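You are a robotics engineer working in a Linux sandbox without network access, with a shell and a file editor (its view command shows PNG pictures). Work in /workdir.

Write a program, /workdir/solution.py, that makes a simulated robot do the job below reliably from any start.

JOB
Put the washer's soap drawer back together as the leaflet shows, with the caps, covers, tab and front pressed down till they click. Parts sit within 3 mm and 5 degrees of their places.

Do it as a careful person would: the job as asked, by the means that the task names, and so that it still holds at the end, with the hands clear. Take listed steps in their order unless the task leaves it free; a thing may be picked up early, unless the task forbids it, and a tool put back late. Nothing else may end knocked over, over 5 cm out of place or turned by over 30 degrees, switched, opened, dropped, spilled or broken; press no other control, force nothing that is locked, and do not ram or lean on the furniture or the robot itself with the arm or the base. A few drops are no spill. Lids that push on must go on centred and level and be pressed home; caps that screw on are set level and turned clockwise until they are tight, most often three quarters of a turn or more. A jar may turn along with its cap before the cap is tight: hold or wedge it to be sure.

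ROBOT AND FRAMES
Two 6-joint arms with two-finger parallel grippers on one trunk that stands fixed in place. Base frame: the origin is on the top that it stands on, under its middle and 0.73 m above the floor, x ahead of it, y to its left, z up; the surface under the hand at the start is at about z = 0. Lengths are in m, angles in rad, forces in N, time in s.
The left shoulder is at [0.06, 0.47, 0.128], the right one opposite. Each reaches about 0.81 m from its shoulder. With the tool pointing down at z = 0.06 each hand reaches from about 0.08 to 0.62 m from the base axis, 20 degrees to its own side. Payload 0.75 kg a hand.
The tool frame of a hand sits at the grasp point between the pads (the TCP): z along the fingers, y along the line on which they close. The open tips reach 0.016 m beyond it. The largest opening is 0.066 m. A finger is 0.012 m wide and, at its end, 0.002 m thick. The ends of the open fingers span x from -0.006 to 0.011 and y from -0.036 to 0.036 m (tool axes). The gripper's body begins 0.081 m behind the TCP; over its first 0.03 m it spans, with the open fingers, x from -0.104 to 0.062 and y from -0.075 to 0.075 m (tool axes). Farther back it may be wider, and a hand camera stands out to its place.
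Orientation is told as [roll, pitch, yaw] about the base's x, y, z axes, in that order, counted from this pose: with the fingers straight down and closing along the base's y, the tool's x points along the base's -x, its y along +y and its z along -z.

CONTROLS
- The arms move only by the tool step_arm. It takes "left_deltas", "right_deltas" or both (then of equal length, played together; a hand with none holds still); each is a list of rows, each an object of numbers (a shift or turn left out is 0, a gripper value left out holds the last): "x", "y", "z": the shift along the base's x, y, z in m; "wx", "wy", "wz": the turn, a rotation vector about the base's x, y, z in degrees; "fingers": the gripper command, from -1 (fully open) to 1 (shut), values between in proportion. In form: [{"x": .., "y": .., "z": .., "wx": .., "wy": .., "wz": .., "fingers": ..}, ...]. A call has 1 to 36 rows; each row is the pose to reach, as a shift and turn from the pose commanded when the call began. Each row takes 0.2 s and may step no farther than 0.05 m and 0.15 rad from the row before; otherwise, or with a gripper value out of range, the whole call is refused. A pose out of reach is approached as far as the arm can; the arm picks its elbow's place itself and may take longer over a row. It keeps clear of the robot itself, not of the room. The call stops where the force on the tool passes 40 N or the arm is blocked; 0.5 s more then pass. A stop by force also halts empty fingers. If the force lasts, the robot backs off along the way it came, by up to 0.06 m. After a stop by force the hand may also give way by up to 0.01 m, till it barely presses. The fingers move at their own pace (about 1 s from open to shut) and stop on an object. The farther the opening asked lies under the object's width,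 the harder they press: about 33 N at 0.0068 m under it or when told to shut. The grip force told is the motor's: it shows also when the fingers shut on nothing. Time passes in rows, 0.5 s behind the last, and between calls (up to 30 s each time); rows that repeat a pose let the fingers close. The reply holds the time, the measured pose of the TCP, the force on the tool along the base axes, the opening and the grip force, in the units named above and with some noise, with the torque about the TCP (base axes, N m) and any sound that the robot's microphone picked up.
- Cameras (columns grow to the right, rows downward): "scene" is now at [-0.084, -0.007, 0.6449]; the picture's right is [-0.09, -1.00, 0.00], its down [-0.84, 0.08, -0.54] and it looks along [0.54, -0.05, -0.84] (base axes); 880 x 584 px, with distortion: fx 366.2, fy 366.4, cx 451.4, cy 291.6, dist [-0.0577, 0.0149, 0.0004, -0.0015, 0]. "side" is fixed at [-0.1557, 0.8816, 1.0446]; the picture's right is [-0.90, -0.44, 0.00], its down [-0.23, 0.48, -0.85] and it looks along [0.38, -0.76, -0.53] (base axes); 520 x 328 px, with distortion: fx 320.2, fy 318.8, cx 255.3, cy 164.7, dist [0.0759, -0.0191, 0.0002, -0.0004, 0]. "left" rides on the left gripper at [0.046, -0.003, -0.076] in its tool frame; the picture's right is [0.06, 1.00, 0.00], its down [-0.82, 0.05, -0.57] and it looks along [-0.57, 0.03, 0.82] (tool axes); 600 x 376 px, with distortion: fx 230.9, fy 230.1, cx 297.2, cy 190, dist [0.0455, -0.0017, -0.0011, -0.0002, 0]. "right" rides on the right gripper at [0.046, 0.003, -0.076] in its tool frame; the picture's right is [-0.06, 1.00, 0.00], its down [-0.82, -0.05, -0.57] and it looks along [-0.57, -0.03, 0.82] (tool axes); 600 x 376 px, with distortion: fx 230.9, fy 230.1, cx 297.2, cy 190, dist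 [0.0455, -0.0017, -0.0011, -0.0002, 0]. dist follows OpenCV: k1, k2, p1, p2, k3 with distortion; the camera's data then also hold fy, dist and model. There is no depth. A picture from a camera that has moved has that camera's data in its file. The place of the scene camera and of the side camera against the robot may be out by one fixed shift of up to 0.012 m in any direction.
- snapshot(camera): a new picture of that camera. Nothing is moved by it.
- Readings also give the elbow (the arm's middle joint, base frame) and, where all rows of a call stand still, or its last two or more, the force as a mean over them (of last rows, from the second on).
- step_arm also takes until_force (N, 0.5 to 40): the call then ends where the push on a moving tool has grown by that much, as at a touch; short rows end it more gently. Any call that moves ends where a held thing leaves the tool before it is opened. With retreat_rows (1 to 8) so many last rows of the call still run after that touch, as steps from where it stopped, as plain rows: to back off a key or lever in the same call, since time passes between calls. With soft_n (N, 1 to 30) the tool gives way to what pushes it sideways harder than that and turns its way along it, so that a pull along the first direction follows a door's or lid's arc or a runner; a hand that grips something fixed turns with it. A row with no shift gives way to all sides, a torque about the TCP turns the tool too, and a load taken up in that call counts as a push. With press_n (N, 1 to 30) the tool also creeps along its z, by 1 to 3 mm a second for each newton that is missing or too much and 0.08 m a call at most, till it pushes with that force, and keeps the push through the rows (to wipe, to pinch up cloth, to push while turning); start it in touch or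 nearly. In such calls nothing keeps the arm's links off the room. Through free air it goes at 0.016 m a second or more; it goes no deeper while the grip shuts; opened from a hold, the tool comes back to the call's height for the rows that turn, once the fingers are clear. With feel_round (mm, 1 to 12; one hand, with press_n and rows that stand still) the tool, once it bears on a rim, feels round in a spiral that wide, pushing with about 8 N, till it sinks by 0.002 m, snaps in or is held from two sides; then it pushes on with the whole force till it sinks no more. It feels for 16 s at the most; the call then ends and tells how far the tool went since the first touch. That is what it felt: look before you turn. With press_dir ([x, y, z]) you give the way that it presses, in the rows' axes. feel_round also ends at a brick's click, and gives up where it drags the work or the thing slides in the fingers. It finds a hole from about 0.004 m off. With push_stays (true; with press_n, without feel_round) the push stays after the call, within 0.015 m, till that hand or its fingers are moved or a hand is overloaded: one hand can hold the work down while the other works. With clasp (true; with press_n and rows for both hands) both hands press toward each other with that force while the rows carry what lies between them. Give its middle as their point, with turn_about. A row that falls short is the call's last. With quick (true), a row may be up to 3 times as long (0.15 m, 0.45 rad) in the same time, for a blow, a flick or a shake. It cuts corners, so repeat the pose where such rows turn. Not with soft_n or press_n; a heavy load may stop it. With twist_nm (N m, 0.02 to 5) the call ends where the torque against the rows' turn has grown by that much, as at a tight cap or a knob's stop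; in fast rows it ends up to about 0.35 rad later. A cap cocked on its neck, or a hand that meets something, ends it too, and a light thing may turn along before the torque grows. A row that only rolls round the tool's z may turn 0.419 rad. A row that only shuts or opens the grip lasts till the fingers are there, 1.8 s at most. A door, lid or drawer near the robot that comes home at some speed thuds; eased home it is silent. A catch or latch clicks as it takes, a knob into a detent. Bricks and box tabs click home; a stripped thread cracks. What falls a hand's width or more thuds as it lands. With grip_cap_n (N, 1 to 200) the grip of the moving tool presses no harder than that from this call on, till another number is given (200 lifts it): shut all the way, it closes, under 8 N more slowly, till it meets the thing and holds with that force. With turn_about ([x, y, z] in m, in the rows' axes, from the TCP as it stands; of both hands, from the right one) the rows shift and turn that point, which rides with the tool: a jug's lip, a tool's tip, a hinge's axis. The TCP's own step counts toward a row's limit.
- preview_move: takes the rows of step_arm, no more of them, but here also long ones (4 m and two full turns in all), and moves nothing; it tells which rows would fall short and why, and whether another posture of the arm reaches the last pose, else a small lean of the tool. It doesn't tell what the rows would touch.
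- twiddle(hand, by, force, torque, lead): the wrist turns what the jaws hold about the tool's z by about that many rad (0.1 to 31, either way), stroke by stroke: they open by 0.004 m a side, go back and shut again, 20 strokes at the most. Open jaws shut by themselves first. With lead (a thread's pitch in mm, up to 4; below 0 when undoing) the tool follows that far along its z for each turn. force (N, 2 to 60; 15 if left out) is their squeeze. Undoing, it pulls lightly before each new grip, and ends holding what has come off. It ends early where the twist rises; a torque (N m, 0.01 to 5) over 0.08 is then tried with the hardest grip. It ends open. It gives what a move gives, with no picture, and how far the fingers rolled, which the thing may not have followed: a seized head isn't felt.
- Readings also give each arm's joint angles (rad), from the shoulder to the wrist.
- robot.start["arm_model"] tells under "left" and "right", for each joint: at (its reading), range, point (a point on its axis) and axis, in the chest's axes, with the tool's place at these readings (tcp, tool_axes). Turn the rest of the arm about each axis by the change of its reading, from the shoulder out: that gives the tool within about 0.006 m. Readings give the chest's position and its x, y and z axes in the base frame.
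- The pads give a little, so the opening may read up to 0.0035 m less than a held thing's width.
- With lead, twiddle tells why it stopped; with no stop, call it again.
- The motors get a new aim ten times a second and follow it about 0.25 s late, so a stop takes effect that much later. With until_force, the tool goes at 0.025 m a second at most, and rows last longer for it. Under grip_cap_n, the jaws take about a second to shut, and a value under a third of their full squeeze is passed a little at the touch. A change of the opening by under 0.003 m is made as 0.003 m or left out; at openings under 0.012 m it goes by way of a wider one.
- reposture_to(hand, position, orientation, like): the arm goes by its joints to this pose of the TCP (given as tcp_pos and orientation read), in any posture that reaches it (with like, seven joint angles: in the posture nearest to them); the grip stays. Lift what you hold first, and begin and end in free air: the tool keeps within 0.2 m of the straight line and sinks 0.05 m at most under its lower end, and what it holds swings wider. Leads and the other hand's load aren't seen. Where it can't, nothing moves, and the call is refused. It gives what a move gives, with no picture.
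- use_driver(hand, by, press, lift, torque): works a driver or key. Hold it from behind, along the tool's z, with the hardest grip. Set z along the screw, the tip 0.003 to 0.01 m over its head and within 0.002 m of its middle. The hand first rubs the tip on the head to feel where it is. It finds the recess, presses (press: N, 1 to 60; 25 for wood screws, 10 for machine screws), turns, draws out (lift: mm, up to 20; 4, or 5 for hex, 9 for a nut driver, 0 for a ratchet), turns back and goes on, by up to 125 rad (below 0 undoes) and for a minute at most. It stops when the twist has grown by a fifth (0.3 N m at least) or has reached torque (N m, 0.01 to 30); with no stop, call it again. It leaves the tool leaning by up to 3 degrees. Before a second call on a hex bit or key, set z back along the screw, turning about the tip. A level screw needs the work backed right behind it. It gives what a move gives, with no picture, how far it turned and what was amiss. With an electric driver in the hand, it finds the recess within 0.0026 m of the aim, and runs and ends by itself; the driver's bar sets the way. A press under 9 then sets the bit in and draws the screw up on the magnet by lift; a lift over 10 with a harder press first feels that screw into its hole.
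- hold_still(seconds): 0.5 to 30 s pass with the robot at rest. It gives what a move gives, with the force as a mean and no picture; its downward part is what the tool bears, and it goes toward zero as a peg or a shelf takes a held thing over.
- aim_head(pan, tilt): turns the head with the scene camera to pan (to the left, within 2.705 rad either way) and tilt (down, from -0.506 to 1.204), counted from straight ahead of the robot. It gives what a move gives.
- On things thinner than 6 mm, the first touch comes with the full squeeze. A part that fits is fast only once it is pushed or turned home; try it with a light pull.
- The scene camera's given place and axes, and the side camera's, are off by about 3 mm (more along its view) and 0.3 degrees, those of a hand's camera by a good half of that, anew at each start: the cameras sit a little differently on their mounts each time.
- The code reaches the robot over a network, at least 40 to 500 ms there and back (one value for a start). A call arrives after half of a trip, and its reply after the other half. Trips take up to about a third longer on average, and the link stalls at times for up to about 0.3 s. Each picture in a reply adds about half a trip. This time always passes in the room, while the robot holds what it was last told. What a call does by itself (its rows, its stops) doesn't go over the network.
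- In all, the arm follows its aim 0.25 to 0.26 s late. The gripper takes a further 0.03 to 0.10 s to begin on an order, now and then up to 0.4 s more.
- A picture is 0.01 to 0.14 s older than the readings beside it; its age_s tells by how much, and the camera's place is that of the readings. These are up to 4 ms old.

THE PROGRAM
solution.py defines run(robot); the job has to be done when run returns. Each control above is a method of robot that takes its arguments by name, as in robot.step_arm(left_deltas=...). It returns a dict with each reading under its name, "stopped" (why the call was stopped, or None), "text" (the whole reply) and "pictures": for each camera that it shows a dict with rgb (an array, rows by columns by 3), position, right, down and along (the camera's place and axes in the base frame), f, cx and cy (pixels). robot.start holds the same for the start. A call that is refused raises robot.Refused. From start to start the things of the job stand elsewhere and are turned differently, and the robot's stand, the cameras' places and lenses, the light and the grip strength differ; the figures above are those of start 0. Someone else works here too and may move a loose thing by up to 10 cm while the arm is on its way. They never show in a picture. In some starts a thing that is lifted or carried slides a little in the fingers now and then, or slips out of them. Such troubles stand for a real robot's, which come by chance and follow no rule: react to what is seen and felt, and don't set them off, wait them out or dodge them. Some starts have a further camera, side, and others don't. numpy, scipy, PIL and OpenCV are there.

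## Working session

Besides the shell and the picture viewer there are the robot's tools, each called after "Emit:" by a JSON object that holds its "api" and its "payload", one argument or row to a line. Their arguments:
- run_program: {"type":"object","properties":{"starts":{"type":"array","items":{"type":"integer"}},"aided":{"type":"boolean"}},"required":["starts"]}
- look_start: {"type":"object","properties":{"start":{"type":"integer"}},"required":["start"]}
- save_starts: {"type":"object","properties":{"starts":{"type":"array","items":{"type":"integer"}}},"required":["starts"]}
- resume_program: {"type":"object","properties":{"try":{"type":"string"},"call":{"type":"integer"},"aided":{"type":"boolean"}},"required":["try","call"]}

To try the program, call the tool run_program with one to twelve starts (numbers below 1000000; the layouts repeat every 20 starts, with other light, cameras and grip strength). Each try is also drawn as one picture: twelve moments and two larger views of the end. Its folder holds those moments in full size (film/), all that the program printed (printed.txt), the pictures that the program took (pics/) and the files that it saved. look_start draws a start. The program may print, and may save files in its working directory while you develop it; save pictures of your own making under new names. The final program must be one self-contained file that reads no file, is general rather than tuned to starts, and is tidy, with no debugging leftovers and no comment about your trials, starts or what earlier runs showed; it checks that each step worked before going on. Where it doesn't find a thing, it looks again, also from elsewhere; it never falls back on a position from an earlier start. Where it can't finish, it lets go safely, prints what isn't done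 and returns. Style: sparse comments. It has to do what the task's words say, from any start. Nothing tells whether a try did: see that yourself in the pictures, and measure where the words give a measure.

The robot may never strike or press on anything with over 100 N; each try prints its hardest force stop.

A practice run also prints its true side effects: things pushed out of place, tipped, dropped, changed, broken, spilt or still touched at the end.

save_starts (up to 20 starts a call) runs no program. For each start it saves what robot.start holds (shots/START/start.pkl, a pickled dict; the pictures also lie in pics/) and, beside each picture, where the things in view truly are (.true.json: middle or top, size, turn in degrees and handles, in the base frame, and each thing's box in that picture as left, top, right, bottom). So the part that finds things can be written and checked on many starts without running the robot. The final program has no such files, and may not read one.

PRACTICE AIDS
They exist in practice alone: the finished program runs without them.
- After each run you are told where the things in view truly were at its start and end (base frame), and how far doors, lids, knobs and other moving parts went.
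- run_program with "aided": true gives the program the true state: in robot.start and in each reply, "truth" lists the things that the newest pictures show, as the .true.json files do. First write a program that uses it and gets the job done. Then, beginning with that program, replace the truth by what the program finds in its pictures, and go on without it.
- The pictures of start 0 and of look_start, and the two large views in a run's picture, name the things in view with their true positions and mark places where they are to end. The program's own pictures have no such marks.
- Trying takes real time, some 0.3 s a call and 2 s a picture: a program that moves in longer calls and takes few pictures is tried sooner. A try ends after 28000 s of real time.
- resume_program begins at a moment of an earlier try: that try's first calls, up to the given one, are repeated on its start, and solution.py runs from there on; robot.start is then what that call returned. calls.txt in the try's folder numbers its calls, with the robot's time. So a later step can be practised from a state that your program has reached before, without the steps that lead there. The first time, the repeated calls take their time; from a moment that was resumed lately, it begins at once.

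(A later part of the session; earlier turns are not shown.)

```bash
cd /workdir; cat dev/src/6_*.py dev/src/7_*.py
```

```text
# ---------------------------------------------------------------- the filter

SWAY = variances(0.35, 0.1)
GOOD = 0.68  # the share of its edges that a thing must show


class Head:
    name = "scene"

    def __init__(self):
        self.errors, self.span, self.balance, self.given = np.zeros(6), None, None, None

    def camera(self):
        return self.given @ twist(self.errors)


class World:
    """A Kalman filter over the errors of the arms and cameras and the poses of all things."""

    def __init__(self, robot):
        self.robot, self.head = robot, Head()
        self.arms = [Arm(robot, "left", 1), Arm(robot, "right", -1)]
        self.tub, self.leaflet, self.steps = make_things()
        self.parts = [part for step in self.steps for part in step]
        self.things = [self.tub, self.leaflet] + self.parts
        arm = block_diag(np.diag([0.025, 0.02, 0.02, 0.05, 0.05, 0.06]) ** 2, variances(1.5, 0.2), SWAY)
        blocks = [arm, arm, variances(7, 0.35)] + [np.eye(6)] * len(self.things)
        self.P, first = block_diag(*blocks), 0
        for item, block in zip(self.arms + [self.head] + self.things, blocks):
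            item.span, first = slice(first, first + len(block)), first + len(block)

    def other(self, arm):
        return self.arms[arm is self.arms[0]]

    def known(self, *but):
        return [(t.shape, t.place()) for t in self.things if t.T is not None and t not in but]

    def rows(self, item, first=0):
        return np.eye(len(self.P))[item.span][first:first + 6]

    def tool_rows(self, arm):
        """How the tool's pose, in its own axes, depends on the state."""
        T, J, _ = arm.forward(arm.q + arm.errors[:6])
        return block_diag(T[:3, :3].T, T[:3, :3].T) @ J @ self.rows(arm) + self.rows(arm, 12)

    def camera_rows(self, eye):
        if eye is self.head:
            return self.rows(eye)
        return adjoint(inv(eye.mount)) @ self.tool_rows(eye) + self.rows(eye, 6)

    def thing_rows(self, thing):
        return self.rows(thing) + (adjoint(inv(thing.T)) @ self.tool_rows(thing.holder) if thing.holder else 0)

    def loosen(self, thing, shift, angle):
        """Adds doubt to a thing's pose, in mm and degrees along and about the base's axes."""
        self.P[thing.span, thing.span] += self.doubt(thing, thing.place(), shift, angle)

    @staticmethod
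    def doubt(thing, T, shift, angle):
        cov = spread(T, apply(T, thing.shape.centre), shift, angle)
        if thing.round:
            cov[5], cov[:, 5] = 0, 0
        return cov + variances(0.001, 0.001)

    def reset(self, thing, T, shift, angle):
        thing.T = T
        self.P[thing.span], self.P[:, thing.span] = 0, 0
        self.loosen(thing, shift, angle)

    def rename(self, thing, T):
        """Swaps a thing's pose for one that looks alike."""
        F = np.eye(len(self.P))
        F[thing.span, thing.span] = adjoint(inv(T) @ thing.T)
        self.P, thing.T = F @ self.P @ F.T, T

    def rebase(self, thing, holder):
        """Hands a thing's pose over to a hand, or back to the base frame."""
        T, rows = thing.place(), self.thing_rows(thing)
        if holder:
            T = inv(holder.tool()) @ T
            rows = rows - adjoint(inv(T)) @ self.tool_rows(holder)
        F = np.eye(len(self.P))
        F[thing.span] = rows
        (holder or thing.holder).held = thing if holder else None
        self.P, thing.T, thing.holder = F @ self.P @ F.T, T, holder

    def snap(self, eye):
        picture = self.robot.snapshot(camera=eye.name)["pictures"][eye.name]
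        if eye is self.head:
            eye.given = camera_pose(picture)
        else:
            eye.q = eye.inverse(camera_pose(picture) @ inv(eye.mount), eye.q)
        for arm in self.arms:
            keep, sway = np.exp(-norm(arm.q - arm.seen_at) / 0.6), slice(arm.span.stop - 6, arm.span.stop)
            arm.errors[12:] *= keep
            self.P[sway] *= keep
            self.P[:, sway] *= keep
            self.P[sway, sway] += (1 - keep ** 2) * SWAY
            arm.seen_at = arm.q
        view = View(picture, eye.camera(), 1.0 if eye.balance is None else eye.balance)
        for arm in self.arms:
            for solid in hand_solids(arm.width)[:4 if arm is eye else None]:
                view.cover(apply(arm.tool(), solid))
        return view

    def balance(self, eye, view):
        """Takes a camera's colour cast from the tub's grey."""
        inside = np.random.default_rng(0).uniform((-0.1, -0.09, 0.058), (0.11, 0.09, 0.058), (600, 3))
        uv = view.pixels(apply(self.tub.T, inside))
        colours = view.image[view.index(uv[view.sees(uv)])]
        colours = colours[(colours.max(1) < 245) & (colours.min(1) > 50)]
        if len(colours) > 100:
            eye.balance = np.median(colours.mean(1, keepdims=True) / colours, axis=0)

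    def expect(self, eye, thing):
        """How a thing's pose against the camera depends on the state, and its covariance."""
        C = inv(eye.camera()) @ thing.place()
        H = self.thing_rows(thing) - adjoint(inv(C)) @ self.camera_rows(eye)
        blur = 0.0008 * norm(apply(C, thing.shape.centre))
        noise = self.doubt(thing, thing.place(), blur / MM, 2 * blur / max(thing.shape.size) / DEG)
        return H, H @ self.P @ H.T + noise

    def track(self, eye, view, thing):
        """Fits a thing where it should be, or near there if it has shifted, and learns from that."""
        view.T, T, others = eye.camera(), thing.place(), self.known(thing)
        H, S = self.expect(eye, thing)
        jump = self.doubt(thing, T, *((3, 7) if thing.holder else (2, 3) if thing.seated else ((5, 5, 1), (1, 1, 4))))
        near, wide = (fit(view, thing.shape, T, cov, others) for cov in (S, S + jump))
        jumped = wide.support > 1.1 * near.support + 1
        found = wide if jumped else near
        if found.share < GOOD or found.count < (120 if thing is self.tub else 16):
            return False
        if jumped:
            S = S + jump
            self.P[thing.span, thing.span] += jump
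        gain = np.linalg.solve(S, H @ self.P).T
        change = gain @ twist_of(inv(T) @ found.T)
        self.P -= gain @ (S - found.cov) @ gain.T
        self.P = (self.P + self.P.T) / 2
        for item in self.arms + [self.head]:
            item.errors += change[item.span]
        for arm in self.arms:
            joints = slice(arm.span.start, arm.span.start + 6)
            self.P[joints, joints] += np.eye(6) * (0.05 * norm(change[joints])) ** 2
        for item in self.things:
            if item.T is not None:
                item.T = item.T @ twist(change[item.span])
        view.T = eye.camera()
        if thing is self.tub and eye.balance is None:
            self.balance(eye, view)
        return True

    def look(self, eye, things):
        """Takes a picture and gives those of the things that it shows."""
        view = self.snap(eye)
        return [thing for thing in things if thing.T is not None and self.track(eye, view, thing)]

    def find(self, eye, view, thing, within=None):
        """Searches a view for a thing, however it lies; within a distance of its last place, or all over the table."""
        view.T = eye.camera()
        rivals = [t for t in self.things if t is not thing and t.T is not None and not t.holder]

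        def allowed(P):
            ok = (P[:, 0] > 0.06) & (P[:, 0] < 0.72) & (abs(P[:, 1]) < 0.55)
            if within:
                ok &= norm((P - thing.middle())[:, :2]) < within
            for rival in rivals:
                if not thing.shape.hue or thing.shape.hue == rival.shape.hue or rival is self.leaflet:
                    Q = apply(inv(rival.T), P) - rival.shape.centre
                    if rival is self.leaflet:
                        Q[:, 0] = np.minimum(Q[:, 0], 0)
                    ok &= (abs(Q) - rival.shape.size / 2).max(1) > 0.004
            return ok

        best, others = Fit(None), self.known(thing)
        for rests in (thing.rests[:1], thing.rests[1:]):
            for T in search(view, thing.shape, rests, allowed):
                lying = not thing.round and T[2, 2] < 0.99
                found = fit(view, thing.shape, T, self.doubt(thing, T, 4, (6, 6, 5) if lying else (2, 2, 5)), others)
                found.score = found.support * found.share ** 3
                if found.score > best.score and allowed(apply(found.T, [thing.shape.centre]))[0]:
                    best = found
            if best.share > 0.85 and not thing.round:
                break
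        if best.share < GOOD:
            return False
        if thing is self.tub:
            foot = view.on_plane(view.pixels(apply(best.T, 0.05 * Z)), 0.05)[0] * (1, 1, 0)
            self.reset(thing, pose(foot, turn(yaw_of(best.T) * Z)), (20, 20, 0.3), (0.05, 0.05, 3))
        else:
            self.reset(thing, best.T, (8, 8, 4), (3, 3, 5))
        return self.track(eye, view, thing)

    def clearance(self, P, *but):
        """The least distance of points from the things that stand about."""
        least = np.inf
        for thing in self.things:
            if thing.T is not None and not thing.holder and thing not in but:
                Q = apply(inv(thing.T), P)
                Q = Q[(abs(Q - thing.shape.centre) - thing.shape.size / 2).max(1) < 0.03]
                least = min(least, thing.shape.distance(Q).min()) if len(Q) else least
        return least

    def arm_gap(self, arm, T, other_T=None):
        other = self.other(arm)
        (a, ra), (b, rb) = arm.spheres(T), other.spheres(other.tool() if other_T is None else other_T)
        return (norm(a[:, None] - b) - ra[:, None] - rb).min()


# ---------------------------------------------------------------- plans

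GAP = 0.006  # between a finger and the thing that it is about to grip


def backed(T, distance):
    return T @ pose(-distance * Z)


def lowest(thing, T):
    return apply(T, thing.shape.points)[:, 2].min()


def seat_of(thing):
    return thing.host.T @ thing.seat


def lean(T):
    return angle_between(T[:3, 2], -Z)


class Move:
    """An arm takes a thing at pose start, holds it at pose hold in its tool frame, and brings it to goal."""

    def __init__(self, arm, hold, width, start, goal, cost):
        self.arm, self.hold, self.width, self.start, self.goal, self.cost = arm, hold, width, start, goal, cost
        self.seats = False


class Planner:
    def __init__(self, world):
        self.world = world

    def strain(self, arm, T):
        yaw, ahead = arm.heading(T)
        return (lean(T) / (20 * DEG)) ** 2 + 0.4 * ((yaw - ahead) / (90 * DEG)) ** 2 + 0.4 * (arm.stretch(T) > 0.57)

    def fits(self, arm, T, width, floor, rise, *but):
        """Whether the hand has room at T and on its way there, and can rise from there."""
        if lean(T) > 62 * DEG or max(arm.stretch(T), arm.stretch(shifted(T, rise * Z))) > 0.584:
            return False
        for back in (0, 0.015, 0.03):
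            hand = apply(backed(T, back), np.vstack(hand_solids(width)))
            if hand[:, 2].min() < floor + 0.002 or self.world.clearance(hand, *but) < 0.0015:
                return False
        return arm.can_reach(T) and arm.can_reach(shifted(T, rise * Z))

    def best_spin(self, arm, thing, T, hold, width, rise):
        """The easiest of the poses like T at which the hand can hold the thing, with its cost."""
        floor, tool = lowest(thing, T), inv(hold)
        options = [(self.strain(arm, S @ tool), k, S) for k, S in enumerate(thing.spun(T))
                   if (S @ tool)[2, 2] < -0.46 and arm.stretch(S @ tool) < 0.584]
        for cost, _, S in sorted(options):
            if self.fits(arm, S @ tool, width + 2 * GAP, floor, rise, thing):
                return cost, S
        return np.inf, None

    def holds(self, thing):
        for (point, axis, width, cost), side, tilt in itertools.product(thing.grips, (1, -1), range(-120, 121, 8)):
            if side < 0 and thing.round:
                continue
            y = side * axis
            z = turn(tilt * DEG * y) @ -Z
            R = np.c_[np.cross(y, z), y, z]
            tool = pose(point - R @ PAD, R)
            if thing.shape.distance(apply(tool, np.vstack(hand_solids(width + 0.004)))).min() > 0.001:
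                yield inv(tool), width, cost

    def best_move(self, thing, start, goal, rise, most=np.inf):
        """The easiest way for one hand to bring a thing from start to goal."""
        options, best = [], None
        for hold, width, cost in self.holds(thing):
            least = [min(lean(S @ inv(hold)) for S in thing.spun(T)[::max(1, thing.spins // 8)]) for T in (start, goal)]
            if max(least) < 66 * DEG:
                options.append((cost + (0.5 * least[0] ** 2 + least[1] ** 2) / (20 * DEG) ** 2, len(options), hold, width, cost))
        for (bound, _, hold, width, cost), arm in itertools.product(sorted(options), self.world.arms):
            if bound > most:
                break
            there, end = self.best_spin(arm, thing, goal, hold, width, rise)
            here, begin = self.best_spin(arm, thing, start, hold, width, 0.04) if cost + there < most else (np.inf, None)
            if cost + 0.5 * here + there < most:
                most = cost + 0.5 * here + there
                best = Move(arm, hold, width, begin, end, most)
        return best

    def to_seat(self, thing, start, most=np.inf):
        seat = seat_of(thing)
        move = self.best_move(thing, start, seat, max(thing.travel + 0.01, 0.068 - seat[2, 3]), most)
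        if move:
            move.seats = True
        return move

    def spare_places(self, thing, R):
        """Free places for a thing turned by R on the table before the tub, which both hands reach."""
        tub = self.world.tub.T
        for x, y in ((-0.205, 0.05), (-0.205, -0.02), (-0.205, 0.12), (-0.215, -0.09), (-0.215, 0.19)):
            T = pose(apply(tub, (x, y, 0)) - R @ thing.shape.centre, R)
            T = shifted(T, -lowest(thing, T) * Z)
            if self.world.clearance(apply(T, thing.shape.points[::3]), thing) > 0.02:
                yield T

    def by_table(self, thing, start):
        """A move that stands a thing up on the table, from where it can be seated."""
        ahead = yaw_of(self.world.tub.T)
        for yaw in (0,) if thing.round else (0, 90, -90, 45, -45, 180, 135, -135):
            for place in itertools.islice(self.spare_places(thing, turn((ahead + yaw * DEG) * Z)), 2):
                move = self.best_move(thing, start, place, 0.03)
                if move and self.to_seat(thing, place):
                    return move

    def plan(self, thing):
        """The next move toward a thing's seat: straight there, by way of the table, or first turned round on it."""
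        move = self.to_seat(thing, thing.T, 2.5)
        if not move and thing.stands and (thing.T[2, 2] < 0.9 or not self.to_seat(thing, thing.T, 4) or thing.middle()[0] > 0):
            move = self.by_table(thing, thing.T)
        move = move or self.to_seat(thing, thing.T)
        for yaw in () if move else (90, -90, 45, -45, 135, -135, 180, 0):
            for place in itertools.islice(self.spare_places(thing, turn(yaw * DEG * Z) @ thing.T[:3, :3]), 1):
                onward = self.by_table(thing, place) if thing.stands else self.to_seat(thing, place)
                move = onward and self.best_move(thing, thing.T, place, 0.03)
                if move:
                    return move
        if not move:
            raise Trouble(f"no hand can take the {thing.name} as it lies")
        return move

    def viewpoint(self, arm, point, distances, cost, other_poses=()):
        """A tool pose from which the hand's camera looks at a point; cost rates yaw, tilt and distance."""
        hand, lens = np.vstack(hand_solids(OPEN)), arm.mount[:3, 3]
        options = itertools.product(np.arange(-180, 180, 15) * DEG, np.arange(0, 50, 12) * DEG, distances)
        for yaw, tilt, distance in sorted(options, key=lambda option: cost(*option)):
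            T = pointing((0, 0, 0), yaw, tilt)
            T = shifted(T, point - apply(T, lens + distance * turn(-19 * DEG * Y) @ Z))
            if arm.stretch(T) < 0.575 and apply(T, hand)[:, 2].min() > 0.06 and self.world.clearance(apply(T, hand)) > 0.025:
                if all(self.world.arm_gap(arm, T, other) > 0.022 for other in other_poses) and arm.can_reach(T):
                    return T

    def over(self, arm, point, distance=0.17, yaw=0.0, tilt=0.0):
        return self.viewpoint(arm, point, distance + np.array([0, 0.03, 0.06, 0.1]),
                              lambda y, t, d: 1 - np.cos(y - yaw) + 3 * (t - tilt) ** 2 + 6 * d)

    def beside(self, arm, point, worker_poses):
        """A view across that of the working hand."""
        other = self.world.other(arm).heading(worker_poses[0])[0]
        return self.viewpoint(arm, point, (0.15, 0.175, 0.2, 0.23, 0.27),
                              lambda y, t, d: 2 * np.cos(y - other) ** 2 + 4 * (t - 0.6) ** 2 + 12 * d, worker_poses)

    def fingertip(self, point, *but):
        """The arm and tool pose that put shut fingers on a point from above."""
        options = []
        for arm, yaw, tilt in itertools.product(self.world.arms, range(-180, 180, 15), (0, 8, 16, 24)):
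            T = pointing((0, 0, 0), yaw * DEG, tilt * DEG)
            T = shifted(T, point - apply(T, TIP))
            options.append((self.strain(arm, T) + tilt / 8, len(options), arm, T))
        for _, _, arm, T in sorted(options):
            if self.fits(arm, shifted(T, 0.003 * Z), 0, 0, 0.025, *but):
                return arm, T
        raise Trouble("no hand has room to press")

    def route(self, arm, B, width):
        """Poses that lead to B, rising as far as is needed to clear all things."""
        A, load = arm.tool(), np.vstack(hand_solids(width))
        if arm.held:
            load = np.vstack([load, apply(arm.held.T, arm.held.shape.points[::5])])

        def room(T):
            P = apply(T, load)
            return min(self.world.clearance(P), P[:, 2].min() - 0.018)

        low, high = sorted((A[2, 3], B[2, 3]))
        for top in np.r_[low, np.arange(high, 0.36, 0.015)]:
            up, over = (shifted(T, max(top - T[2, 3], 0) * Z) for T in (A, B))
            n = int(norm(A[:3, 3] - B[:3, 3]) / 0.012 + abs(arm.heading(A)[0] - arm.heading(B)[0]) / 0.12) + 3
            if all(room(T) > 0.012 for T in arm.between(up, over, np.linspace(0, 1, n))):
                legs = [(P, Q) for P, Q in ((A, up), (up, over), (over, B)) if abs(P - Q).max() > 1e-6]
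                return [T for P, Q in legs for T in arm.line(P, Q, 0.025 if Q is B and P[2, 3] > B[2, 3] else 0.04)]
        raise Trouble(f"the {arm.name} hand finds no way")
```

```bash
cd /workdir; cat dev/src/8_*.py
```

```text
# ---------------------------------------------------------------- the job

class Job:
    def __init__(self, robot):
        self.robot, self.world = robot, World(robot)
        self.planner, self.arms, self.tub = Planner(self.world), self.world.arms, self.world.tub

    def travel(self, arm, T, width=None):
        world, other = self.world, self.world.other(arm)
        poses = self.planner.route(arm, T, arm.width if width is None else max(width, arm.width))
        if T is not arm.rest and min(world.arm_gap(arm, step) for step in poses[::-2]) < 0.015:
            self.park(other)
        arm.follow(poses or [T], width)
        if arm.stopped:
            raise Trouble(f"the {arm.name} hand was stopped on its way")

    def park(self, *arms):
        for arm in arms:
            if norm(arm.tool()[:3, 3] - arm.rest[:3, 3]) > 0.03:
                self.travel(arm, arm.rest)

    def survey(self):
        """Finds all things from the head, then learns each arm's errors from views of the tub."""
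        world, head = self.world, self.world.head
        self.robot.aim_head(pan=-0.1, tilt=0.95)
        for arm in self.arms:
            arm.move(arm.rest, OPEN)
        view = world.snap(head)
        if not world.find(head, view, self.tub):
            raise Trouble("the tub is not in sight")
        view = world.snap(head)
        for thing in sorted(world.things[1:], key=lambda t: (t is not world.leaflet, not t.shape.hue)):
            world.find(head, view, thing)
        for arm in self.arms:
            for yaw, tilt in ((50, 12), (0, 12), (85, 36)):
                self.travel(arm, self.planner.over(arm, apply(self.tub.T, (-0.03, 0, 0.05)), 0.2, -arm.side * yaw * DEG, tilt * DEG))
                world.look(arm, [self.tub])
            self.park(arm)
        world.look(head, world.things)

    def locate(self, thing):
        """Looks for a thing that is not where it was thought to be."""
        world = self.world
        self.park(*self.arms)
        view = world.snap(world.head)
        if not world.find(world.head, view, thing):
            raise Trouble(f"the {thing.name} is not in sight")

    def approach(self, thing):
        """Plans a move and brings its hand before the thing, until the hand's camera bears the plan out."""
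        world = self.world
        if thing.T is None:
            self.locate(thing)
        for _ in range(5):
            move = self.planner.plan(thing)
            arm = move.arm
            world.rename(thing, move.start)
            self.travel(arm, arm.between(*[backed(move.start @ inv(move.hold), 0.055)] * 2, [1])[0], OPEN)
            view = world.snap(arm)
            if not (world.track(arm, view, thing) or world.find(arm, view, thing, 0.13)):
                self.locate(thing)
                continue
            shift, angle = thing.misfit(thing.T, move.start)
            if shift < 0.012 and angle < 10 * DEG:
                world.rename(thing, min(thing.spun(thing.T), key=lambda T: norm(turn_of(inv(T) @ move.start))))
                return move
        raise Trouble(f"the {thing.name} could not be made out")

    def pick(self, thing, move):
        world, arm = self.world, move.arm
        arm.move(backed(thing.T @ inv(move.hold), 0.024), move.width + 2 * GAP, 0.02)
        arm.settle(backed(thing.T @ inv(move.hold), 0.024), 0.0012)
        if not world.look(arm, [thing]):
            raise Trouble(f"the {thing.name} is gone")
        arm.settle(backed(thing.T @ inv(move.hold), 0.024), 0.0015)
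        grasp = thing.T @ inv(move.hold)
        arm.move(grasp, step=0.01)
        if norm(arm.tool()[:3, 3] - grasp[:3, 3]) > 0.005:
            raise Trouble(f"the hand did not get round the {thing.name}")
        arm.settle(grasp, 0.0008)
        arm.set_fingers(0)
        if not -0.0045 < arm.width - move.width < 0.003:
            raise Trouble(f"the hand missed the {thing.name}")
        world.rebase(thing, arm)
        world.loosen(thing, 0.7, 1.5)
        arm.move(shifted(arm.tool(), 0.035 * Z), step=0.012)
        self.check_hold(arm, thing, move)

    def check_hold(self, arm, thing, move):
        if arm.width < move.width - 0.006 or not self.world.look(arm, [thing]):
            raise Trouble(f"the {thing.name} has slipped")

    def let_go(self, arm, width):
        thing = arm.held
        self.world.rebase(thing, None)
        self.world.loosen(thing, 1, 2)
        arm.set_fingers(width + 2 * GAP - 0.002)
        arm.move(backed(arm.tool(), 0.04), step=0.015)

    def set_down(self, thing, move):
        arm = move.arm
        self.travel(arm, shifted(move.goal @ inv(thing.T), 0.032 * Z))
        self.check_hold(arm, thing, move)
        arm.move(shifted(move.goal @ inv(thing.T), 0.005 * Z), step=0.015)
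        arm.move(shifted(move.goal @ inv(thing.T), -0.0015 * Z), step=0.004, free=False)
        self.let_go(arm, move.width)
        self.world.reset(thing, pose(thing.T[:3, 3] * (1, 1, 0) + move.goal[2, 3] * Z,
                                     righting(thing.T[:3, :3] @ move.goal[2, :3], Z) @ thing.T[:3, :3]), (2, 2, 0.3), (0.3, 0.3, 3))

    def insert(self, thing, move):
        world, arm, watcher = self.world, move.arm, self.world.other(move.arm)
        spin = inv(seat_of(thing)) @ move.goal
        spin = pose(R=spin[:3, :3])

        def tool_at(height):
            return seat_of(thing) @ pose(height * Z) @ spin @ inv(thing.T)

        def height():
            return (inv(seat_of(thing)) @ thing.place())[2, 3]

        hover = thing.travel + 0.008
        self.travel(arm, tool_at(hover + 0.004))
        aside = self.planner.beside(watcher, apply(seat_of(thing), (0, 0, hover + 0.01)), (arm.tool(), tool_at(0)))
        if aside is not None:
            self.travel(watcher, aside, OPEN)
        for _ in range(4):
            world.loosen(self.tub, (0.2, 0.2, 0), (0, 0, 0.1))
            seen = [world.look(eye, [self.tub, thing]) for eye in (watcher, arm)]
            if arm.width < move.width - 0.006 or thing not in seen[0] + seen[1]:
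                raise Trouble(f"the {thing.name} has slipped")
            off = inv(tool_at(hover)) @ arm.tool()
            arm.settle(tool_at(hover), 0.0008, thing.T[:3, 3])
            if norm(off[:3, 3]) < 0.002 and norm(turn_of(off)) < 1.2 * DEG:
                break
        arm.settle(tool_at(thing.travel + 0.003), 0.0003, thing.T[:3, 3])
        for goal in np.r_[thing.travel - 0.003, np.arange(thing.travel - 0.012, 0, -0.012), -0.002]:
            arm.move(tool_at(goal), step=0.004, free=False)
            if height() > goal + 0.003:
                break
        self.let_go(arm, move.width)
        thing.seated = True
        world.look(watcher, [self.tub, thing])

    def press(self, thing):
        world = self.world
        for point in thing.presses:
            arm, T = self.planner.fingertip(apply(thing.T, point), thing)
            self.travel(arm, shifted(T, 0.02 * Z), 0)
            arm.settle(shifted(T, 0.004 * Z), 0.0008)
            for depth in np.arange(0.004, 0.045, 0.005):
                text = arm.follow([shifted(T, -depth * Z)], free=False)
                if "click" in text or arm.stopped or norm(arm.force) > 30:
                    break
            arm.move(shifted(T, 0.03 * Z), step=0.015, free=False)
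            world.look(world.other(arm), [self.tub, thing])

    def fit_part(self, thing):
        for _ in range(4):
            move = self.approach(thing)
            self.pick(thing, move)
            if move.seats:
                self.insert(thing, move)
                self.press(thing)
                thing.done = True
                return
            self.set_down(thing, move)

    def run(self):
        self.survey()
        for thing in self.world.parts:
            self.fit_part(thing)
        self.park(*self.arms)


def run(robot):
    Job(robot).run()
```

```bash
cd /workdir; cut -c1-230 runs/007_start7/printed.txt | sed -n 1,175p
```

```text
[2 6s]     move left 14 [331.  469.7 200.6] miss [ 1.  -0.3 10.6] 1.2deg F [-0.1  0.4 -0.6] w 66.0 
[3 9s]     move right 11 [ 329.9 -469.7  194.7] miss [-0.1  0.3  4.7] 0.9deg F [-1.6  1.3 -0.6] w 66.0 
[4 9s]   track scene tub ok 1428/0.83/407 1432/0.83/408  [370.3 -64.9  29. ] err [-4.7  0.1 -0. ]
[5 9s]   track scene leaflet FAIL 100/0.66/32 102/0.67/32  [594.6 -82.  141.5] 
[5 9s]   find FAILED scene leaflet
[5 9s]   track scene long cap (bleach) ok 55/1.00/14 55/1.00/14  at [291.4 188.   24.3] up 1.00 yaw 112 err [-0.6  3.  -4.7]
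[5 9s]   track scene long cap (softener) ok 55/1.00/14 55/1.00/14  at [291.5 248.5  24.6] up 1.00 yaw 68 err [-0.5  3.5 -4.4]
[5 9s]   track scene softener cover ok 172/0.94/52 172/0.94/52  at [404.6 137.9  19.7] up 1.00 yaw -0 err [-0.4  0.9 -1.3]
[5 9s]   track scene bleach cover ok 192/0.92/55 191/0.93/55  at [406.3 235.9  16.7] up 1.00 yaw -0 err [ 1.3  2.9 -4.3]
[5 9s]   track scene right gate ok 86/0.82/23 86/0.83/23  at [ 392.1 -385.2   39.7] up 1.00 yaw -1 err [-0.9 -5.2 -4.3]
[5 9s]   track scene left gate ok 82/0.84/21 82/0.84/20  at [ 346.  -387.4   36.8] up 1.00 yaw -1 err [-0.  -7.4 -7.2]
[5 9s]   track scene release tab ok 63/0.80/18 52/0.75/14  at [ 285.1 -385.7   17.8] up 1.00 yaw -3 err [-2.9 -5.7 -6.2]
[5 9s]   track scene short cap ok 52/1.00/16 52/1.00/16   err [-1.5  2.2 -3.9]
[5 9s]   track scene liquid cup ok 239/0.91/67 237/0.90/67  at [ 322.2 -267.7   42.1] up 1.00 yaw 1 err [-2.8 -2.7 -2.9]
[5 9s]   track scene front panel ok 200/0.76/52 197/0.75/52  at [ 449.2 -325.9   44.9] up 1.00 yaw -2 err [-4.8 -0.9 -4.1]
[6 45s]     move left 17 [310.3 -33.8 148.6] miss [-2.2 -0.3 -8.9] 0.9deg F [-2.   2.8 -1.8] w 66.0 
[7 45s]   track left tub ok 954/0.82/270 950/0.81/271  [372.4 -67.7  29. ] err [-2.6 -2.7  0. ]
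[8 48s]     move left 9 [280.8 -48.8 136.4] miss [ -0.9   0.  -10. ] 1.2deg F [ 0.  -0.3  0.4] w 66.0 
[9 48s]   track left tub ok 1117/0.83/315 1121/0.83/315  [372.7 -67.5  29. ] err [-2.3 -2.5 -0. ]
[10 54s]     move left 21 [339.3  13.6 126.1] miss [-5.8 -1.2 -5. ] 2.8deg F [-0.8  0.9 -1. ] w 66.0 
[11 54s]   track left tub ok 907/0.85/255 893/0.83/255  [373.8 -68.1  29. ] err [-1.2 -3.1 -0. ]
[12 61s]     move left 23 [333.2 469.6 198.8] miss [ 3.2 -0.4  8.8] 0.6deg F [ 1.7 -0.1  0.2] w 66.0 
[13 65s]     move right 13 [315.1 -97.4 152.2] miss [-0.9  1.4 -3.5] 0.5deg F [0.8 1.7 1.1] w 66.0 
[14 65s]   track right tub ok 1056/0.87/297 1056/0.87/297  [374.  -68.3  29. ] err [-1.  -3.3 -0. ]
[15 69s]     move right 11 [303.2 -69.2 155.2] miss [ 0.8  1.  -0.4] 1.3deg F [ 0.4  1.  -0.7] w 66.0 
[16 69s]   track right tub ok 1022/0.86/287 1019/0.85/287  [374.  -68.4  29. ] err [-1.  -3.4 -0. ]
[17 76s]     move right 24 [ 341.7 -150.3  128. ] miss [-4.6 -1.2 -1.6] 2.3deg F [-1.7 -0.9 -1. ] w 66.0 
[18 76s]   track right tub ok 945/0.88/264 948/0.88/264  [375.  -68.5  29. ] err [-0.  -3.5 -0. ]
[19 82s]     move right 23 [ 330.7 -468.8  197.9] miss [0.7 1.2 7.9] 1.4deg F [ 1.6 -1.   1.4] w 66.0 
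[20 82s]   track scene tub ok 1438/0.83/409 1437/0.83/409  [374.9 -68.5  29. ] err [-0.1 -3.5 -0. ]
[20 82s]   track scene leaflet FAIL 99/0.66/32 99/0.65/32  [594.6 -82.  141.5] 
[20 82s]   track scene long cap (bleach) ok 55/1.00/14 55/1.00/14  at [296.  184.6  24.5] up 1.00 yaw 113 err [ 4.  -0.4 -4.5]
[20 82s]   track scene long cap (softener) ok 55/1.00/14 55/1.00/14  at [296.2 245.3  24.8] up 1.00 yaw 68 err [ 4.2  0.3 -4.2]
[20 82s]   track scene softener cover ok 176/0.95/52 175/0.95/52  at [408.2 134.2  20.9] up 1.00 yaw -0 err [ 3.2 -2.8 -0.1]
[20 82s]   track scene bleach cover ok 189/0.91/54 192/0.94/55  at [411.  232.5  16.8] up 1.00 yaw -0 err [ 6.  -0.5 -4.2]
[20 82s]   track scene right gate ok 83/0.89/22 84/0.90/22  at [ 395.1 -387.9   41. ] up 1.00 yaw -1 err [ 2.1 -7.9 -3. ]
[20 82s]   track scene left gate ok 78/0.82/20 80/0.84/20  at [ 349.8 -390.5   37.2] up 1.00 yaw -1 err [  3.8 -10.5  -6.8]
[20 82s]   track scene liquid cup ok 249/0.95/67 246/0.94/67  at [ 325.4 -270.5   43.6] up 1.00 yaw 0 err [ 0.4 -5.5 -1.4]
[20 82s]   track scene release tab ok 62/0.79/18 62/0.79/18  at [ 288.8 -388.5   18.8] up 1.00 yaw -2 err [ 0.8 -8.5 -5.2]
[20 82s]   track scene short cap ok 52/1.00/16 52/1.00/16  at [294.9 123.8  22.5] up 1.00 yaw 67 err [ 2.9 -1.2 -3.5]
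[20 82s]   track scene front panel ok 194/0.74/52 196/0.75/52  at [ 453.1 -329.3   45. ] up 1.00 yaw -2 err [-0.9 -4.3 -4. ]
[20 82s] PLAN long cap (bleach) left table cost 0.0 pick yaw -52 lean 1; goal yaw -75 lean 0 cpu 33
[21 87s]     move left 11 [296.3 184.  102.2] miss [-0.8  1.9  3.2] 0.5deg F [0.6 1.4 0.1] w 66.0 
[22 87s]   track left long cap (bleach) ok 54/0.98/14 55/1.00/14  at [294.2 183.7  27.3] up 1.00 yaw -53 err [ 2.2 -1.3 -1.7]
[22 87s] PICK long cap (bleach)
[23 90s]     move left 3 [294.7 185.   67.6] miss [-0.8  3.5 -3.2] 0.8deg F [ 0.1 -0.2 -1. ] w 32.0 
[24 91s]     move left 2 [297.  181.9  70.9] miss [1.5 0.4 0.1] 0.3deg F [ 1.7 -1.4  0.1] w 32.0 
[25 93s]     move left 2 [295.8 181.8  71.8] miss [0.3 0.2 1. ] 0.2deg F [ 0.6 -1.4 -0.9] w 32.0 
[26 93s]   track left long cap (bleach) ok 52/0.95/11 52/0.95/11  at [294.4 183.7  27.1] up 1.00 yaw -53 err [ 2.4 -1.3 -1.9]
[27 96s]     move left 5 [295.3 181.6  47. ] miss [-0.5  0.   0.4] 0.1deg F [ 1.2 -1.5  0.9] w 32.0 
[28 98s]     fingers left 0 -> 18.4
[29 100s]     move left 5 [294.  183.5  81.3] miss [-1.4  2.  -0.5] 0.6deg F [-0.2 -0.1 -0.2] w 18.4 
[30 100s]   track left long cap (bleach) ok 28/0.93/6 29/1.00/6  at [292.5 185.6  61.8] up 1.00 yaw -52 err [ 2.5 -1.4 -2.2]
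[30 100s] SET_DOWN long cap (bleach)
[31 104s]     move left 9 [169.  -18.5  68.9] miss [-1.6  0.7 -3.6] 0.4deg F [-1.7  3.5 -0.1] w 18.4 
[32 104s]   track left long cap (bleach) ok 24/0.83/6 26/0.87/7  at [167.9 -16.2  49.6] up 1.00 yaw -75 err [-0.1  0.8 -0.4]
[33 106s]     move left 3 [168.5 -17.9  42.5] miss [-2.2  1.2 -3. ] 0.3deg F [-0.9  2.7 -0.5] w 18.4 
[34 108s]     PUSH left 3 [168.9 -20.9  40. ] miss [-1.8 -1.8  1. ] 0.7deg F [-0.7  2.5  4.5] w 18.4 at [168.2 -19.2  20.5] up 1.00 yaw -76
[35 109s]     fingers left 30 -> 30.4
[36 112s]     move left 5 [169.3 -19.9  74.1] miss [-0.   0.7 -5.8] 0.5deg F [ 0.9  0.2 -0.8] w 30.4 
[36 112s] PLAN long cap (bleach) right seat cost 0.1 pick yaw 74 lean 0; goal yaw -0 lean 0 cpu 33
[37 117s]     move left 18 [332.8 472.  197.2] miss [2.8 2.  7.2] 0.5deg F [ 0.4  0.4 -1. ] w 30.4 
[38 122s]     move right 17 [168.9 -18.7  95.7] miss [ 0.  -1.7  0.2] 0.5deg F [0.9 0.9 0.6] w 66.0 
[39 122s]   track right long cap (bleach) ok 55/1.00/14 55/1.00/14  at [167.6 -22.3  20.9] up 1.00 yaw 74 err [ 0.6 -2.3 -0.1]
[39 122s] PICK long cap (bleach)
[40 124s]     move right 3 [168.5 -24.3  60.9] miss [ 0.2 -4.3 -3.5] 0.7deg F [-1.1 -3.2 -0.6] w 32.0 
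[41 126s]     move right 2 [169.9 -19.4  63.1] miss [ 1.7  0.5 -1.4] 0.5deg F [ 1.4  2.8 -0.1] w 32.0 
[42 127s]     move right 2 [169.7 -19.9  63.2] miss [ 1.4  0.  -1.3] 0.1deg F [1.6 2.4 0. ] w 32.0 
[43 129s]     move right 2 [169.3 -19.3  63.6] miss [ 1.   0.6 -0.9] 0.4deg F [-0.4  2.2  0.1] w 32.0 
[44 131s]     move right 2 [168.  -22.5  62.7] miss [-0.3 -2.5 -1.7] 0.7deg F [ 0.  -1.6 -1.2] w 32.0 
[45 133s]     move right 2 [169.  -19.7  62.9] miss [ 0.7  0.3 -1.6] 0.2deg F [0.9 4.8 0.2] w 32.0 
[46 134s]     move right 2 [168.5 -20.5  63.9] miss [ 0.3 -0.6 -0.6] 0.1deg F [ 0.1  0.6 -0.1] w 32.0 
[47 134s]   track right long cap (bleach) ok 53/0.96/13 53/0.96/13  at [167.5 -22.6  20.9] up 1.00 yaw 74 err [ 0.5 -2.6 -0.1]
[48 137s]     move right 4 [167.7 -21.1  41.6] miss [-0.4 -0.9  1.2] 0.3deg F [-0.1 -0.7  1.2] w 32.0 
[49 139s]     move right 2 [168.7 -20.3  41. ] miss [ 0.6 -0.   0.7] 0.2deg F [ 1.4  3.5 -0.6] w 32.0 
[50 140s]     move right 2 [167.6 -22.1  40.6] miss [-0.5 -1.9  0.2] 0.4deg F [-0.2 -1.9  0.6] w 32.0 
[51 142s]     move right 2 [167.2 -19.7  40.7] miss [-0.9  0.5  0.3] 0.3deg F [-0.6  1.5  0. ] w 32.0 
[52 144s]     move right 2 [167.4 -20.4  40.4] miss [-0.7 -0.2  0. ] 0.1deg F [-0.3 -0.2 -0.3] w 32.0 
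[53 146s]     fingers right 0 -> 18.4
[54 148s]     move right 5 [168.1 -19.4  72.4] miss [-0.3  1.2 -3. ] 0.1deg F [0.2 1.9 0.6] w 18.4 
[55 148s]   track right long cap (bleach) ok 28/0.97/7 29/1.00/8  at [167.  -21.3  52.9] up 1.00 yaw 74 err [ 0.  -3.3 -0.1]
[55 148s] INSERT long cap (bleach)
[56 154s]     move right 21 [346.7 -65.4  92. ] miss [-0.7  2.  -1.6] 1.1deg F [0.3 0.5 0.2] w 17.6 
[57 161s]     move left 26 [344.9  59.2 126.4] miss [-3.   1.7 -6.7] 2.3deg F [-0.1  1.  -1.6] w 66.0 
[58 161s]   track left tub ok 955/0.88/259 958/0.88/259  [375.4 -67.6  29.1] err [ 0.4 -2.6  0.1]
[58 161s]   track left long cap (bleach) ok 21/0.70/6 19/0.76/5  seat [-0.2  1.9 47.7] [-0.4 -0.8  0.1] err [ 0.4 -1.3 -0.2]
[59 161s]   track right tub ok 445/0.87/122 450/0.87/123  [375.4 -67.5  29.1] err [ 0.4 -2.5  0.1]
[59 161s]   track right long cap (bleach) ok 27/1.00/6 27/1.00/6  seat [-0.1  1.4 47.7] [-0.3 -0.7  0. ] err [ 0.5 -1.8 -0.2]
[60 164s]     move right 2 [346.7 -66.   88.8] miss [-0.6  1.4 -1.1] 0.8deg F [-0.1  0.7 -0.1] w 17.6 
[61 166s]     move right 2 [345.3 -64.4  90.6] miss [-2.   2.9  0.8] 0.5deg F [-0.3 -1.  -0.1] w 17.6 
[62 167s]     move right 2 [345.  -65.1  89.4] miss [-2.3  2.2 -0.4] 0.5deg F [ 0.2  1.1 -0.4] w 17.6 
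[63 169s]     move right 2 [344.5 -66.2  89.8] miss [-2.8  1.1 -0.1] 0.4deg F [-0.4  0.2 -1. ] w 17.6 
[64 171s]     move right 2 [344.9 -64.8  89. ] miss [-2.4  2.5 -0.8] 0.3deg F [ 0.1  1.2 -0.7] w 17.6 
[65 172s]     move right 2 [347.6 -65.9  90.1] miss [0.3 1.5 0.2] 0.5deg F [ 0.   2.  -1.2] w 17.6 
[66 172s]   track left tub ok 952/0.86/261 957/0.87/262  [375.5 -67.6  29.1] err [ 0.5 -2.6  0.1]
[66 172s]   track left long cap (bleach) FAIL 15/0.65/4 14/0.70/3  seat [ 0.6  1.6 46.2] [ 0.1 -0.4 -0.2] err [ 0.4 -1.9  0.4]
[67 172s]   track right tub ok 441/0.84/124 440/0.83/124  [375.5 -67.6  29.1] err [ 0.5 -2.6  0.1]
[67 172s]   track right long cap (bleach) ok 26/1.00/6 26/1.00/6  seat [ 0.4  1.6 46.1] [ 0.1 -0.4 -0.2] err [ 0.2 -1.9  0.2]
[68 175s]     move right 2 [346.2 -66.6  89.9] miss [-1.2  0.9  0.2] 0.1deg F [ 1.   1.9 -0.5] w 17.6 
[69 177s]     move right 2 [348.4 -68.3  90.2] miss [ 1.1 -0.8  0.4] 0.6deg F [ 0.6  0.  -0.8] w 17.6 
[70 179s]     move right 2 [348.  -66.4  90.3] miss [0.6 1.1 0.5] 0.4deg F [1.3 0.1 0.1] w 17.6 
[71 180s]     move right 2 [347.  -68.   88.9] miss [-0.4 -0.5 -0.9] 0.1deg F [-0.1 -0.5 -0.7] w 17.6 
[72 182s]     move right 2 [347.5 -68.2  89.6] miss [ 0.1 -0.7 -0.2] 0.2deg F [-0.6 -0.2 -0.1] w 17.6 
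[73 184s]     move right 1 [347.9 -66.5  90.1] miss [0.5 1.  0.3] 0.5deg F [1.  1.6 0.7] w 17.6 
[74 186s]     move right 2 [346.8 -67.6  87.2] miss [-0.6 -0.1  2.5] 0.3deg F [ 0.7 -0.4 -0.1] w 17.6 
[75 187s]     move right 2 [347.  -67.4  84.4] miss [-0.4  0.1 -0.3] 0.2deg F [ 0.3 -0.4 -0.3] w 17.6 
[76 189s]     move right 1 [348.  -67.4  84.8] miss [ 0.6  0.1 -0. ] 0.2deg F [ 0.3 -0.2 -0.1] w 17.6 
[77 190s]     move right 1 [347.8 -67.3  84.3] miss [ 0.4  0.2 -0.5] 0.2deg F [ 2.7  0.7 -0.1] w 17.6 
[78 192s]     move right 1 [346.8 -67.6  84.6] miss [-0.6 -0.1 -0.1] 0.1deg F [-0.5 -0.4 -1. ] w 17.6 
[79 193s]     move right 1 [346.7 -66.9  85. ] miss [-0.7  0.6  0.2] 0.2deg F [-0.2  1.3 -1.2] w 17.6 
[80 195s]     PUSH right 3 [348.6 -67.4  80.1] miss [1.2 0.1 1.3] 0.5deg F [-0.7  0.1  0.8] w 17.6 seat [ 1.6  0.1 36.3] [ 0.1 -0.5  0.1]
[81 197s]     PUSH right 5 [348.  -66.7  71. ] miss [0.6 0.8 1.2] 0.3deg F [-0.4 -0.1  1.5] w 17.4 seat [ 0.7  0.9 27.2] [ 0.2 -0.  -0.2]
[82 200s]     PUSH right 6 [348.  -66.8  59.6] miss [0.6 0.7 1.9] 0.7deg F [0.9 0.1 1. ] w 17.4 seat [ 1.   0.8 15.8] [ 0.1 -0.6  0.3]
[83 202s]     PUSH right 6 [348.1 -66.5  47.8] miss [0.8 1.  2. ] 0.4deg F [-0.1 -0.9  5.4] w 17.4 seat [0.8 1.2 4. ] [ 0.2 -0.1 -0.4]
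[84 204s]     PUSH right 3 [348.4 -66.4  47.5] miss [1.1 1.1 5.7] 0.7deg F [-1.1 -0.2 11.3] w 17.4 seat [1.5 1.3 3.7] [ 0.2 -0.6  0.1]
[85 205s]     fingers right 30 -> 28.0
[86 208s]     move right 5 [348.5 -66.2  84.1] miss [ 0.3  0.6 -0.7] 0.3deg F [ 0.   1.2 -0.6] w 30.4 
[87 208s]   track left tub ok 994/0.89/266 1000/0.89/267  [375.4 -67.6  29.1] err [ 1.4 -2.6  0.1]
[87 208s]   track left long cap (bleach) ok 16/1.00/5 16/1.00/5  seat [1.3 1.  4.4] [ 0.3 -1.1  0.1] err [ 1.7 -1.6  0.5]
[87 208s] PRESS long cap (bleach)
[88 215s]     move left 25 [331.1 470.9 197.3] miss [1.1 0.9 7.3] 1.3deg F [-0.1 -0.3 -0.8] w 66.0 
[89 218s]     move right 12 [344.  -63.5  84.8] miss [-3.5  1.  -0.2] 1.5deg F [ 0.1  0.3 -0.7] w 0.0 
[90 220s]     move right 3 [346.7 -63.6  70.9] miss [-0.8  0.8  1.9] 0.6deg F [ 0.3  0.6 -0.3] w 0.0 
[91 222s]     move right 2 [347.3 -65.4  68.7] miss [-0.2 -0.9 -0.3] 0.2deg F [0.1 0.2 0.7] w 0.0 
[92 224s]     move right 2 [347.1 -66.5  69.6] miss [-0.4 -2.   0.6] 0.5deg F [-1.3 -1.9 -0.6] w 0.0 
[93 226s]     move right 2 [346.6 -65.7  69.2] miss [-0.9 -1.2  0.2] 0.5deg F [ 0.  -0.6 -0.3] w 0.0 
[94 227s]     move right 2 [347.1 -64.7  69. ] miss [-0.4 -0.2 -0. ] 0.4deg F [0.3 1.1 0.1] w 0.0 
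[95 229s]     PUSH right 1 [349.6 -63.9  65.5] miss [2.1 0.6 4.5] 0.6deg F [ 0.4 -0.6 10.8] w 0.0 
[96 230s]     PUSH right 1 [349.4 -64.   65.4] miss [1.9 0.5 9.4] 0.9deg F [ 0.5 -3.8 14.2] w 0.0 
[97 231s]   ROBOT ['heard: snap']
[97 231s]     PUSH right 1 [349.5 -64.1  64.5] miss [ 2.   0.4 13.4] 1.0deg F [-3.1 -4.3 16. ] w 0.0 
[98 233s]     PUSH right 1 [350.1 -63.4  64.2] miss [ 2.6  1.1 18.2] 1.8deg F [-2.1 -4.2 21.6] w 0.0 
[99 234s]     PUSH right 1 [350.  -63.2  64.3] miss [ 2.5  1.3 23.3] 1.9deg F [-3.9 -6.3 26. ] w 0.0 
[100 236s]     PUSH right 1 [350.7 -61.9  64.5] miss [ 3.2  2.6 28.5] 2.5deg F [-3.5 -9.2 28.8] w 0.0 
[101 238s]     PUSH right 4 [347.5 -66.7  93.3] miss [-0.  -2.2 -1.7] 0.5deg F [-0.3  0.8 -1.9] w 0.0 
[102 238s]   track left tub FAIL 0/0.00/0 0/0.00/0  [375.4 -67.6  29.1] err [-0.6 -4.6  0.1]
[102 238s]   track left long cap (bleach) FAIL 0/0.00/0 0/0.00/0  seat [1.3 1.  4.4] [ 0.3 -1.1  0.1] err [-0.3 -4.6  1.5]
[102 238s] PLAN long cap (softener) left table cost 0.0 pick yaw -37 lean 0; goal yaw -75 lean 0 cpu 36
[103 242s]     move left 9 [296.1 243.6 102.1] miss [-2.3 -0.6  2.7] 0.9deg F [-1.7  1.3 -0.9] w 66.0 
[104 242s]   track left long cap (softener) ok 55/1.00/13 55/1.00/13  at [295.  243.8  28.2] up 1.00 yaw -37 err [ 3.  -1.2 -0.8]
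[104 242s] PICK long cap (softener)
[105 244s]     move left 3 [295.7 241.2  73.7] miss [-1.  -1.1  2. ] 0.9deg F [ 1.4 -0.4 -0.3] w 32.0 
[106 246s]     move left 2 [294.3 243.2  70.3] miss [-2.3  0.9 -1.4] 0.5deg F [-0.2  0.3 -0.9] w 32.0 
[107 247s]     move left 2 [294.4 243.1  70.4] miss [-2.2  0.8 -1.3] 0.3deg F [-0.5 -0.3 -0.7] w 32.0 
[108 249s]     move left 2 [294.7 243.   69.7] miss [-1.9  0.7 -2. ] 0.6deg F [-0.9  0.6 -1. ] w 32.0 
[109 251s]     move left 2 [295.  241.8  73.5] miss [-1.7 -0.5  1.8] 0.5deg F [-1.  -0.1  0.1] w 32.0 
[110 253s]     move left 2 [295.5 242.7  70.3] miss [-1.1  0.4 -1.4] 0.4deg F [-0.5  0.3 -0.3] w 32.0 
[111 255s]     move left 2 [296.9 242.3  72.1] miss [ 0.3 -0.   0.4] 0.3deg F [-0.1 -0.1 -0.9] w 32.0 
[112 255s]   track left long cap (softener) ok 53/0.96/12 53/0.96/12  at [295.2 243.9  27.7] up 1.00 yaw -37 err [ 3.2 -1.1 -1.3]
[113 257s]     move left 2 [295.8 242.   68.8] miss [-1.1 -0.4 -2.4] 0.4deg F [ 0.5 -1.3 -1.4] w 32.0 
[114 259s]     move left 2 [296.3 242.5  70.3] miss [-0.7  0.1 -0.9] 0.1deg F [ 0.4 -0.4 -0.5] w 32.0 
[115 261s]     move left 4 [297.4 241.8  48.3] miss [ 0.3 -0.6  1. ] 0.4deg F [0.1 0.7 0.1] w 32.0 
[116 262s]     move left 2 [295.8 241.4  46.7] miss [-1.2 -0.9 -0.5] 0.4deg F [-0.5  0.  -0.5] w 32.0 
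[117 264s]     move left 2 [296.8 242.5  46.9] miss [-0.2  0.1 -0.4] 0.2deg F [ 0.8 -0.3 -1. ] w 32.0 
[118 266s]     fingers left 0 -> 18.4
[119 268s]     move left 5 [296.6 242.3  80.5] miss [-0.6  0.5 -1.5] 0.3deg F [0.1 0.2 0. ] w 18.4 
[120 268s]   track left long cap (softener) ok 29/1.00/6 28/0.97/6  at [294.6 244.1  61.6] up 1.00 yaw -38 err [ 3.6 -0.9 -1.4]
[120 268s] SET_DOWN long cap (softener)
[121 273s]     move right 14 [ 329.6 -472.   196.7] miss [-0.4 -2.   6.7] 0.9deg F [-1.  -1.2 -0.3] w 0.0 
[122 276s]     move left 10 [168.4 -18.1  63.3] miss [-2.9  0.9 -8.9] 0.6deg F [ 0.8 -2.1 -0.5] w 18.4 
[123 276s]   track left long cap (softener) ok 23/0.79/6 24/0.80/7  at [167.1 -15.3  44.1] up 1.00 yaw -75 err [1.1 1.7 0.1]
[124 279s]     move left 3 [168.7 -20.2  43.9] miss [-2.6 -1.3 -1.2] 0.3deg F [-0.3 -0.6 -0.2] w 18.4 
[125 281s]     PUSH left 3 [170.5 -20.4  40.6] miss [-0.8 -1.6  2. ] 0.6deg F [-1.9  0.8  6. ] w 18.4 at [169.9 -18.3  21.4] up 1.00 yaw -75
[126 282s]     fingers left 30 -> 30.4
[127 285s]     move left 5 [170.4 -20.6  73.9] miss [-0.3 -0.3 -6.6] 0.4deg F [ 0.7 -2.1 -0.9] w 30.4 
[127 285s] PLAN long cap (softener) right seat cost 0.1 pick yaw 75 lean 0; goal yaw -0 lean 0 cpu 36
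[128 290s]     move left 18 [331.7 473.8 197.1] miss [1.7 3.8 7.1] 0.5deg F [ 0.4  0.3 -2. ] w 30.4 
[129 295s]     move right 17 [167.9 -18.   91.3] miss [-2.7 -2.  -4.2] 0.7deg F [ 0.1 -3.7 -0.1] w 66.0 
[130 295s]   track right long cap (softener) ok 52/0.95/14 52/0.95/14  at [168.6 -21.6  20.9] up 1.00 yaw 75 err [ 0.6 -2.6 -0.1]
[130 295s] PICK long cap (softener)
[131 297s]     move right 3 [167.  -17.7  65.1] miss [-2.1  1.5  0.6] 0.4deg F [ 1.1 -0.7  0.5] w 32.0 
[132 299s]     move right 2 [169.5 -19.   63.7] miss [ 0.3  0.2 -0.8] 0.3deg F [ 0.  -1.2  0.1] w 32.0 
[133 299s]   track right long cap (softener) ok 55/1.00/13 55/1.00/13  at [168.6 -21.6  20.9] up 1.00 yaw 75 err [ 0.6 -2.6 -0.1]
[134 302s]     move right 4 [168.7 -19.3  41.4] miss [-0.5 -0.1  1. ] 0.5deg F [ 0.5 -0.7  0. ] w 32.0 
[135 303s]     move right 2 [170.  -21.3  38.9] miss [ 0.8 -2.1 -1.5] 0.4deg F [-1.7 -2.8  0. ] w 32.0 
```

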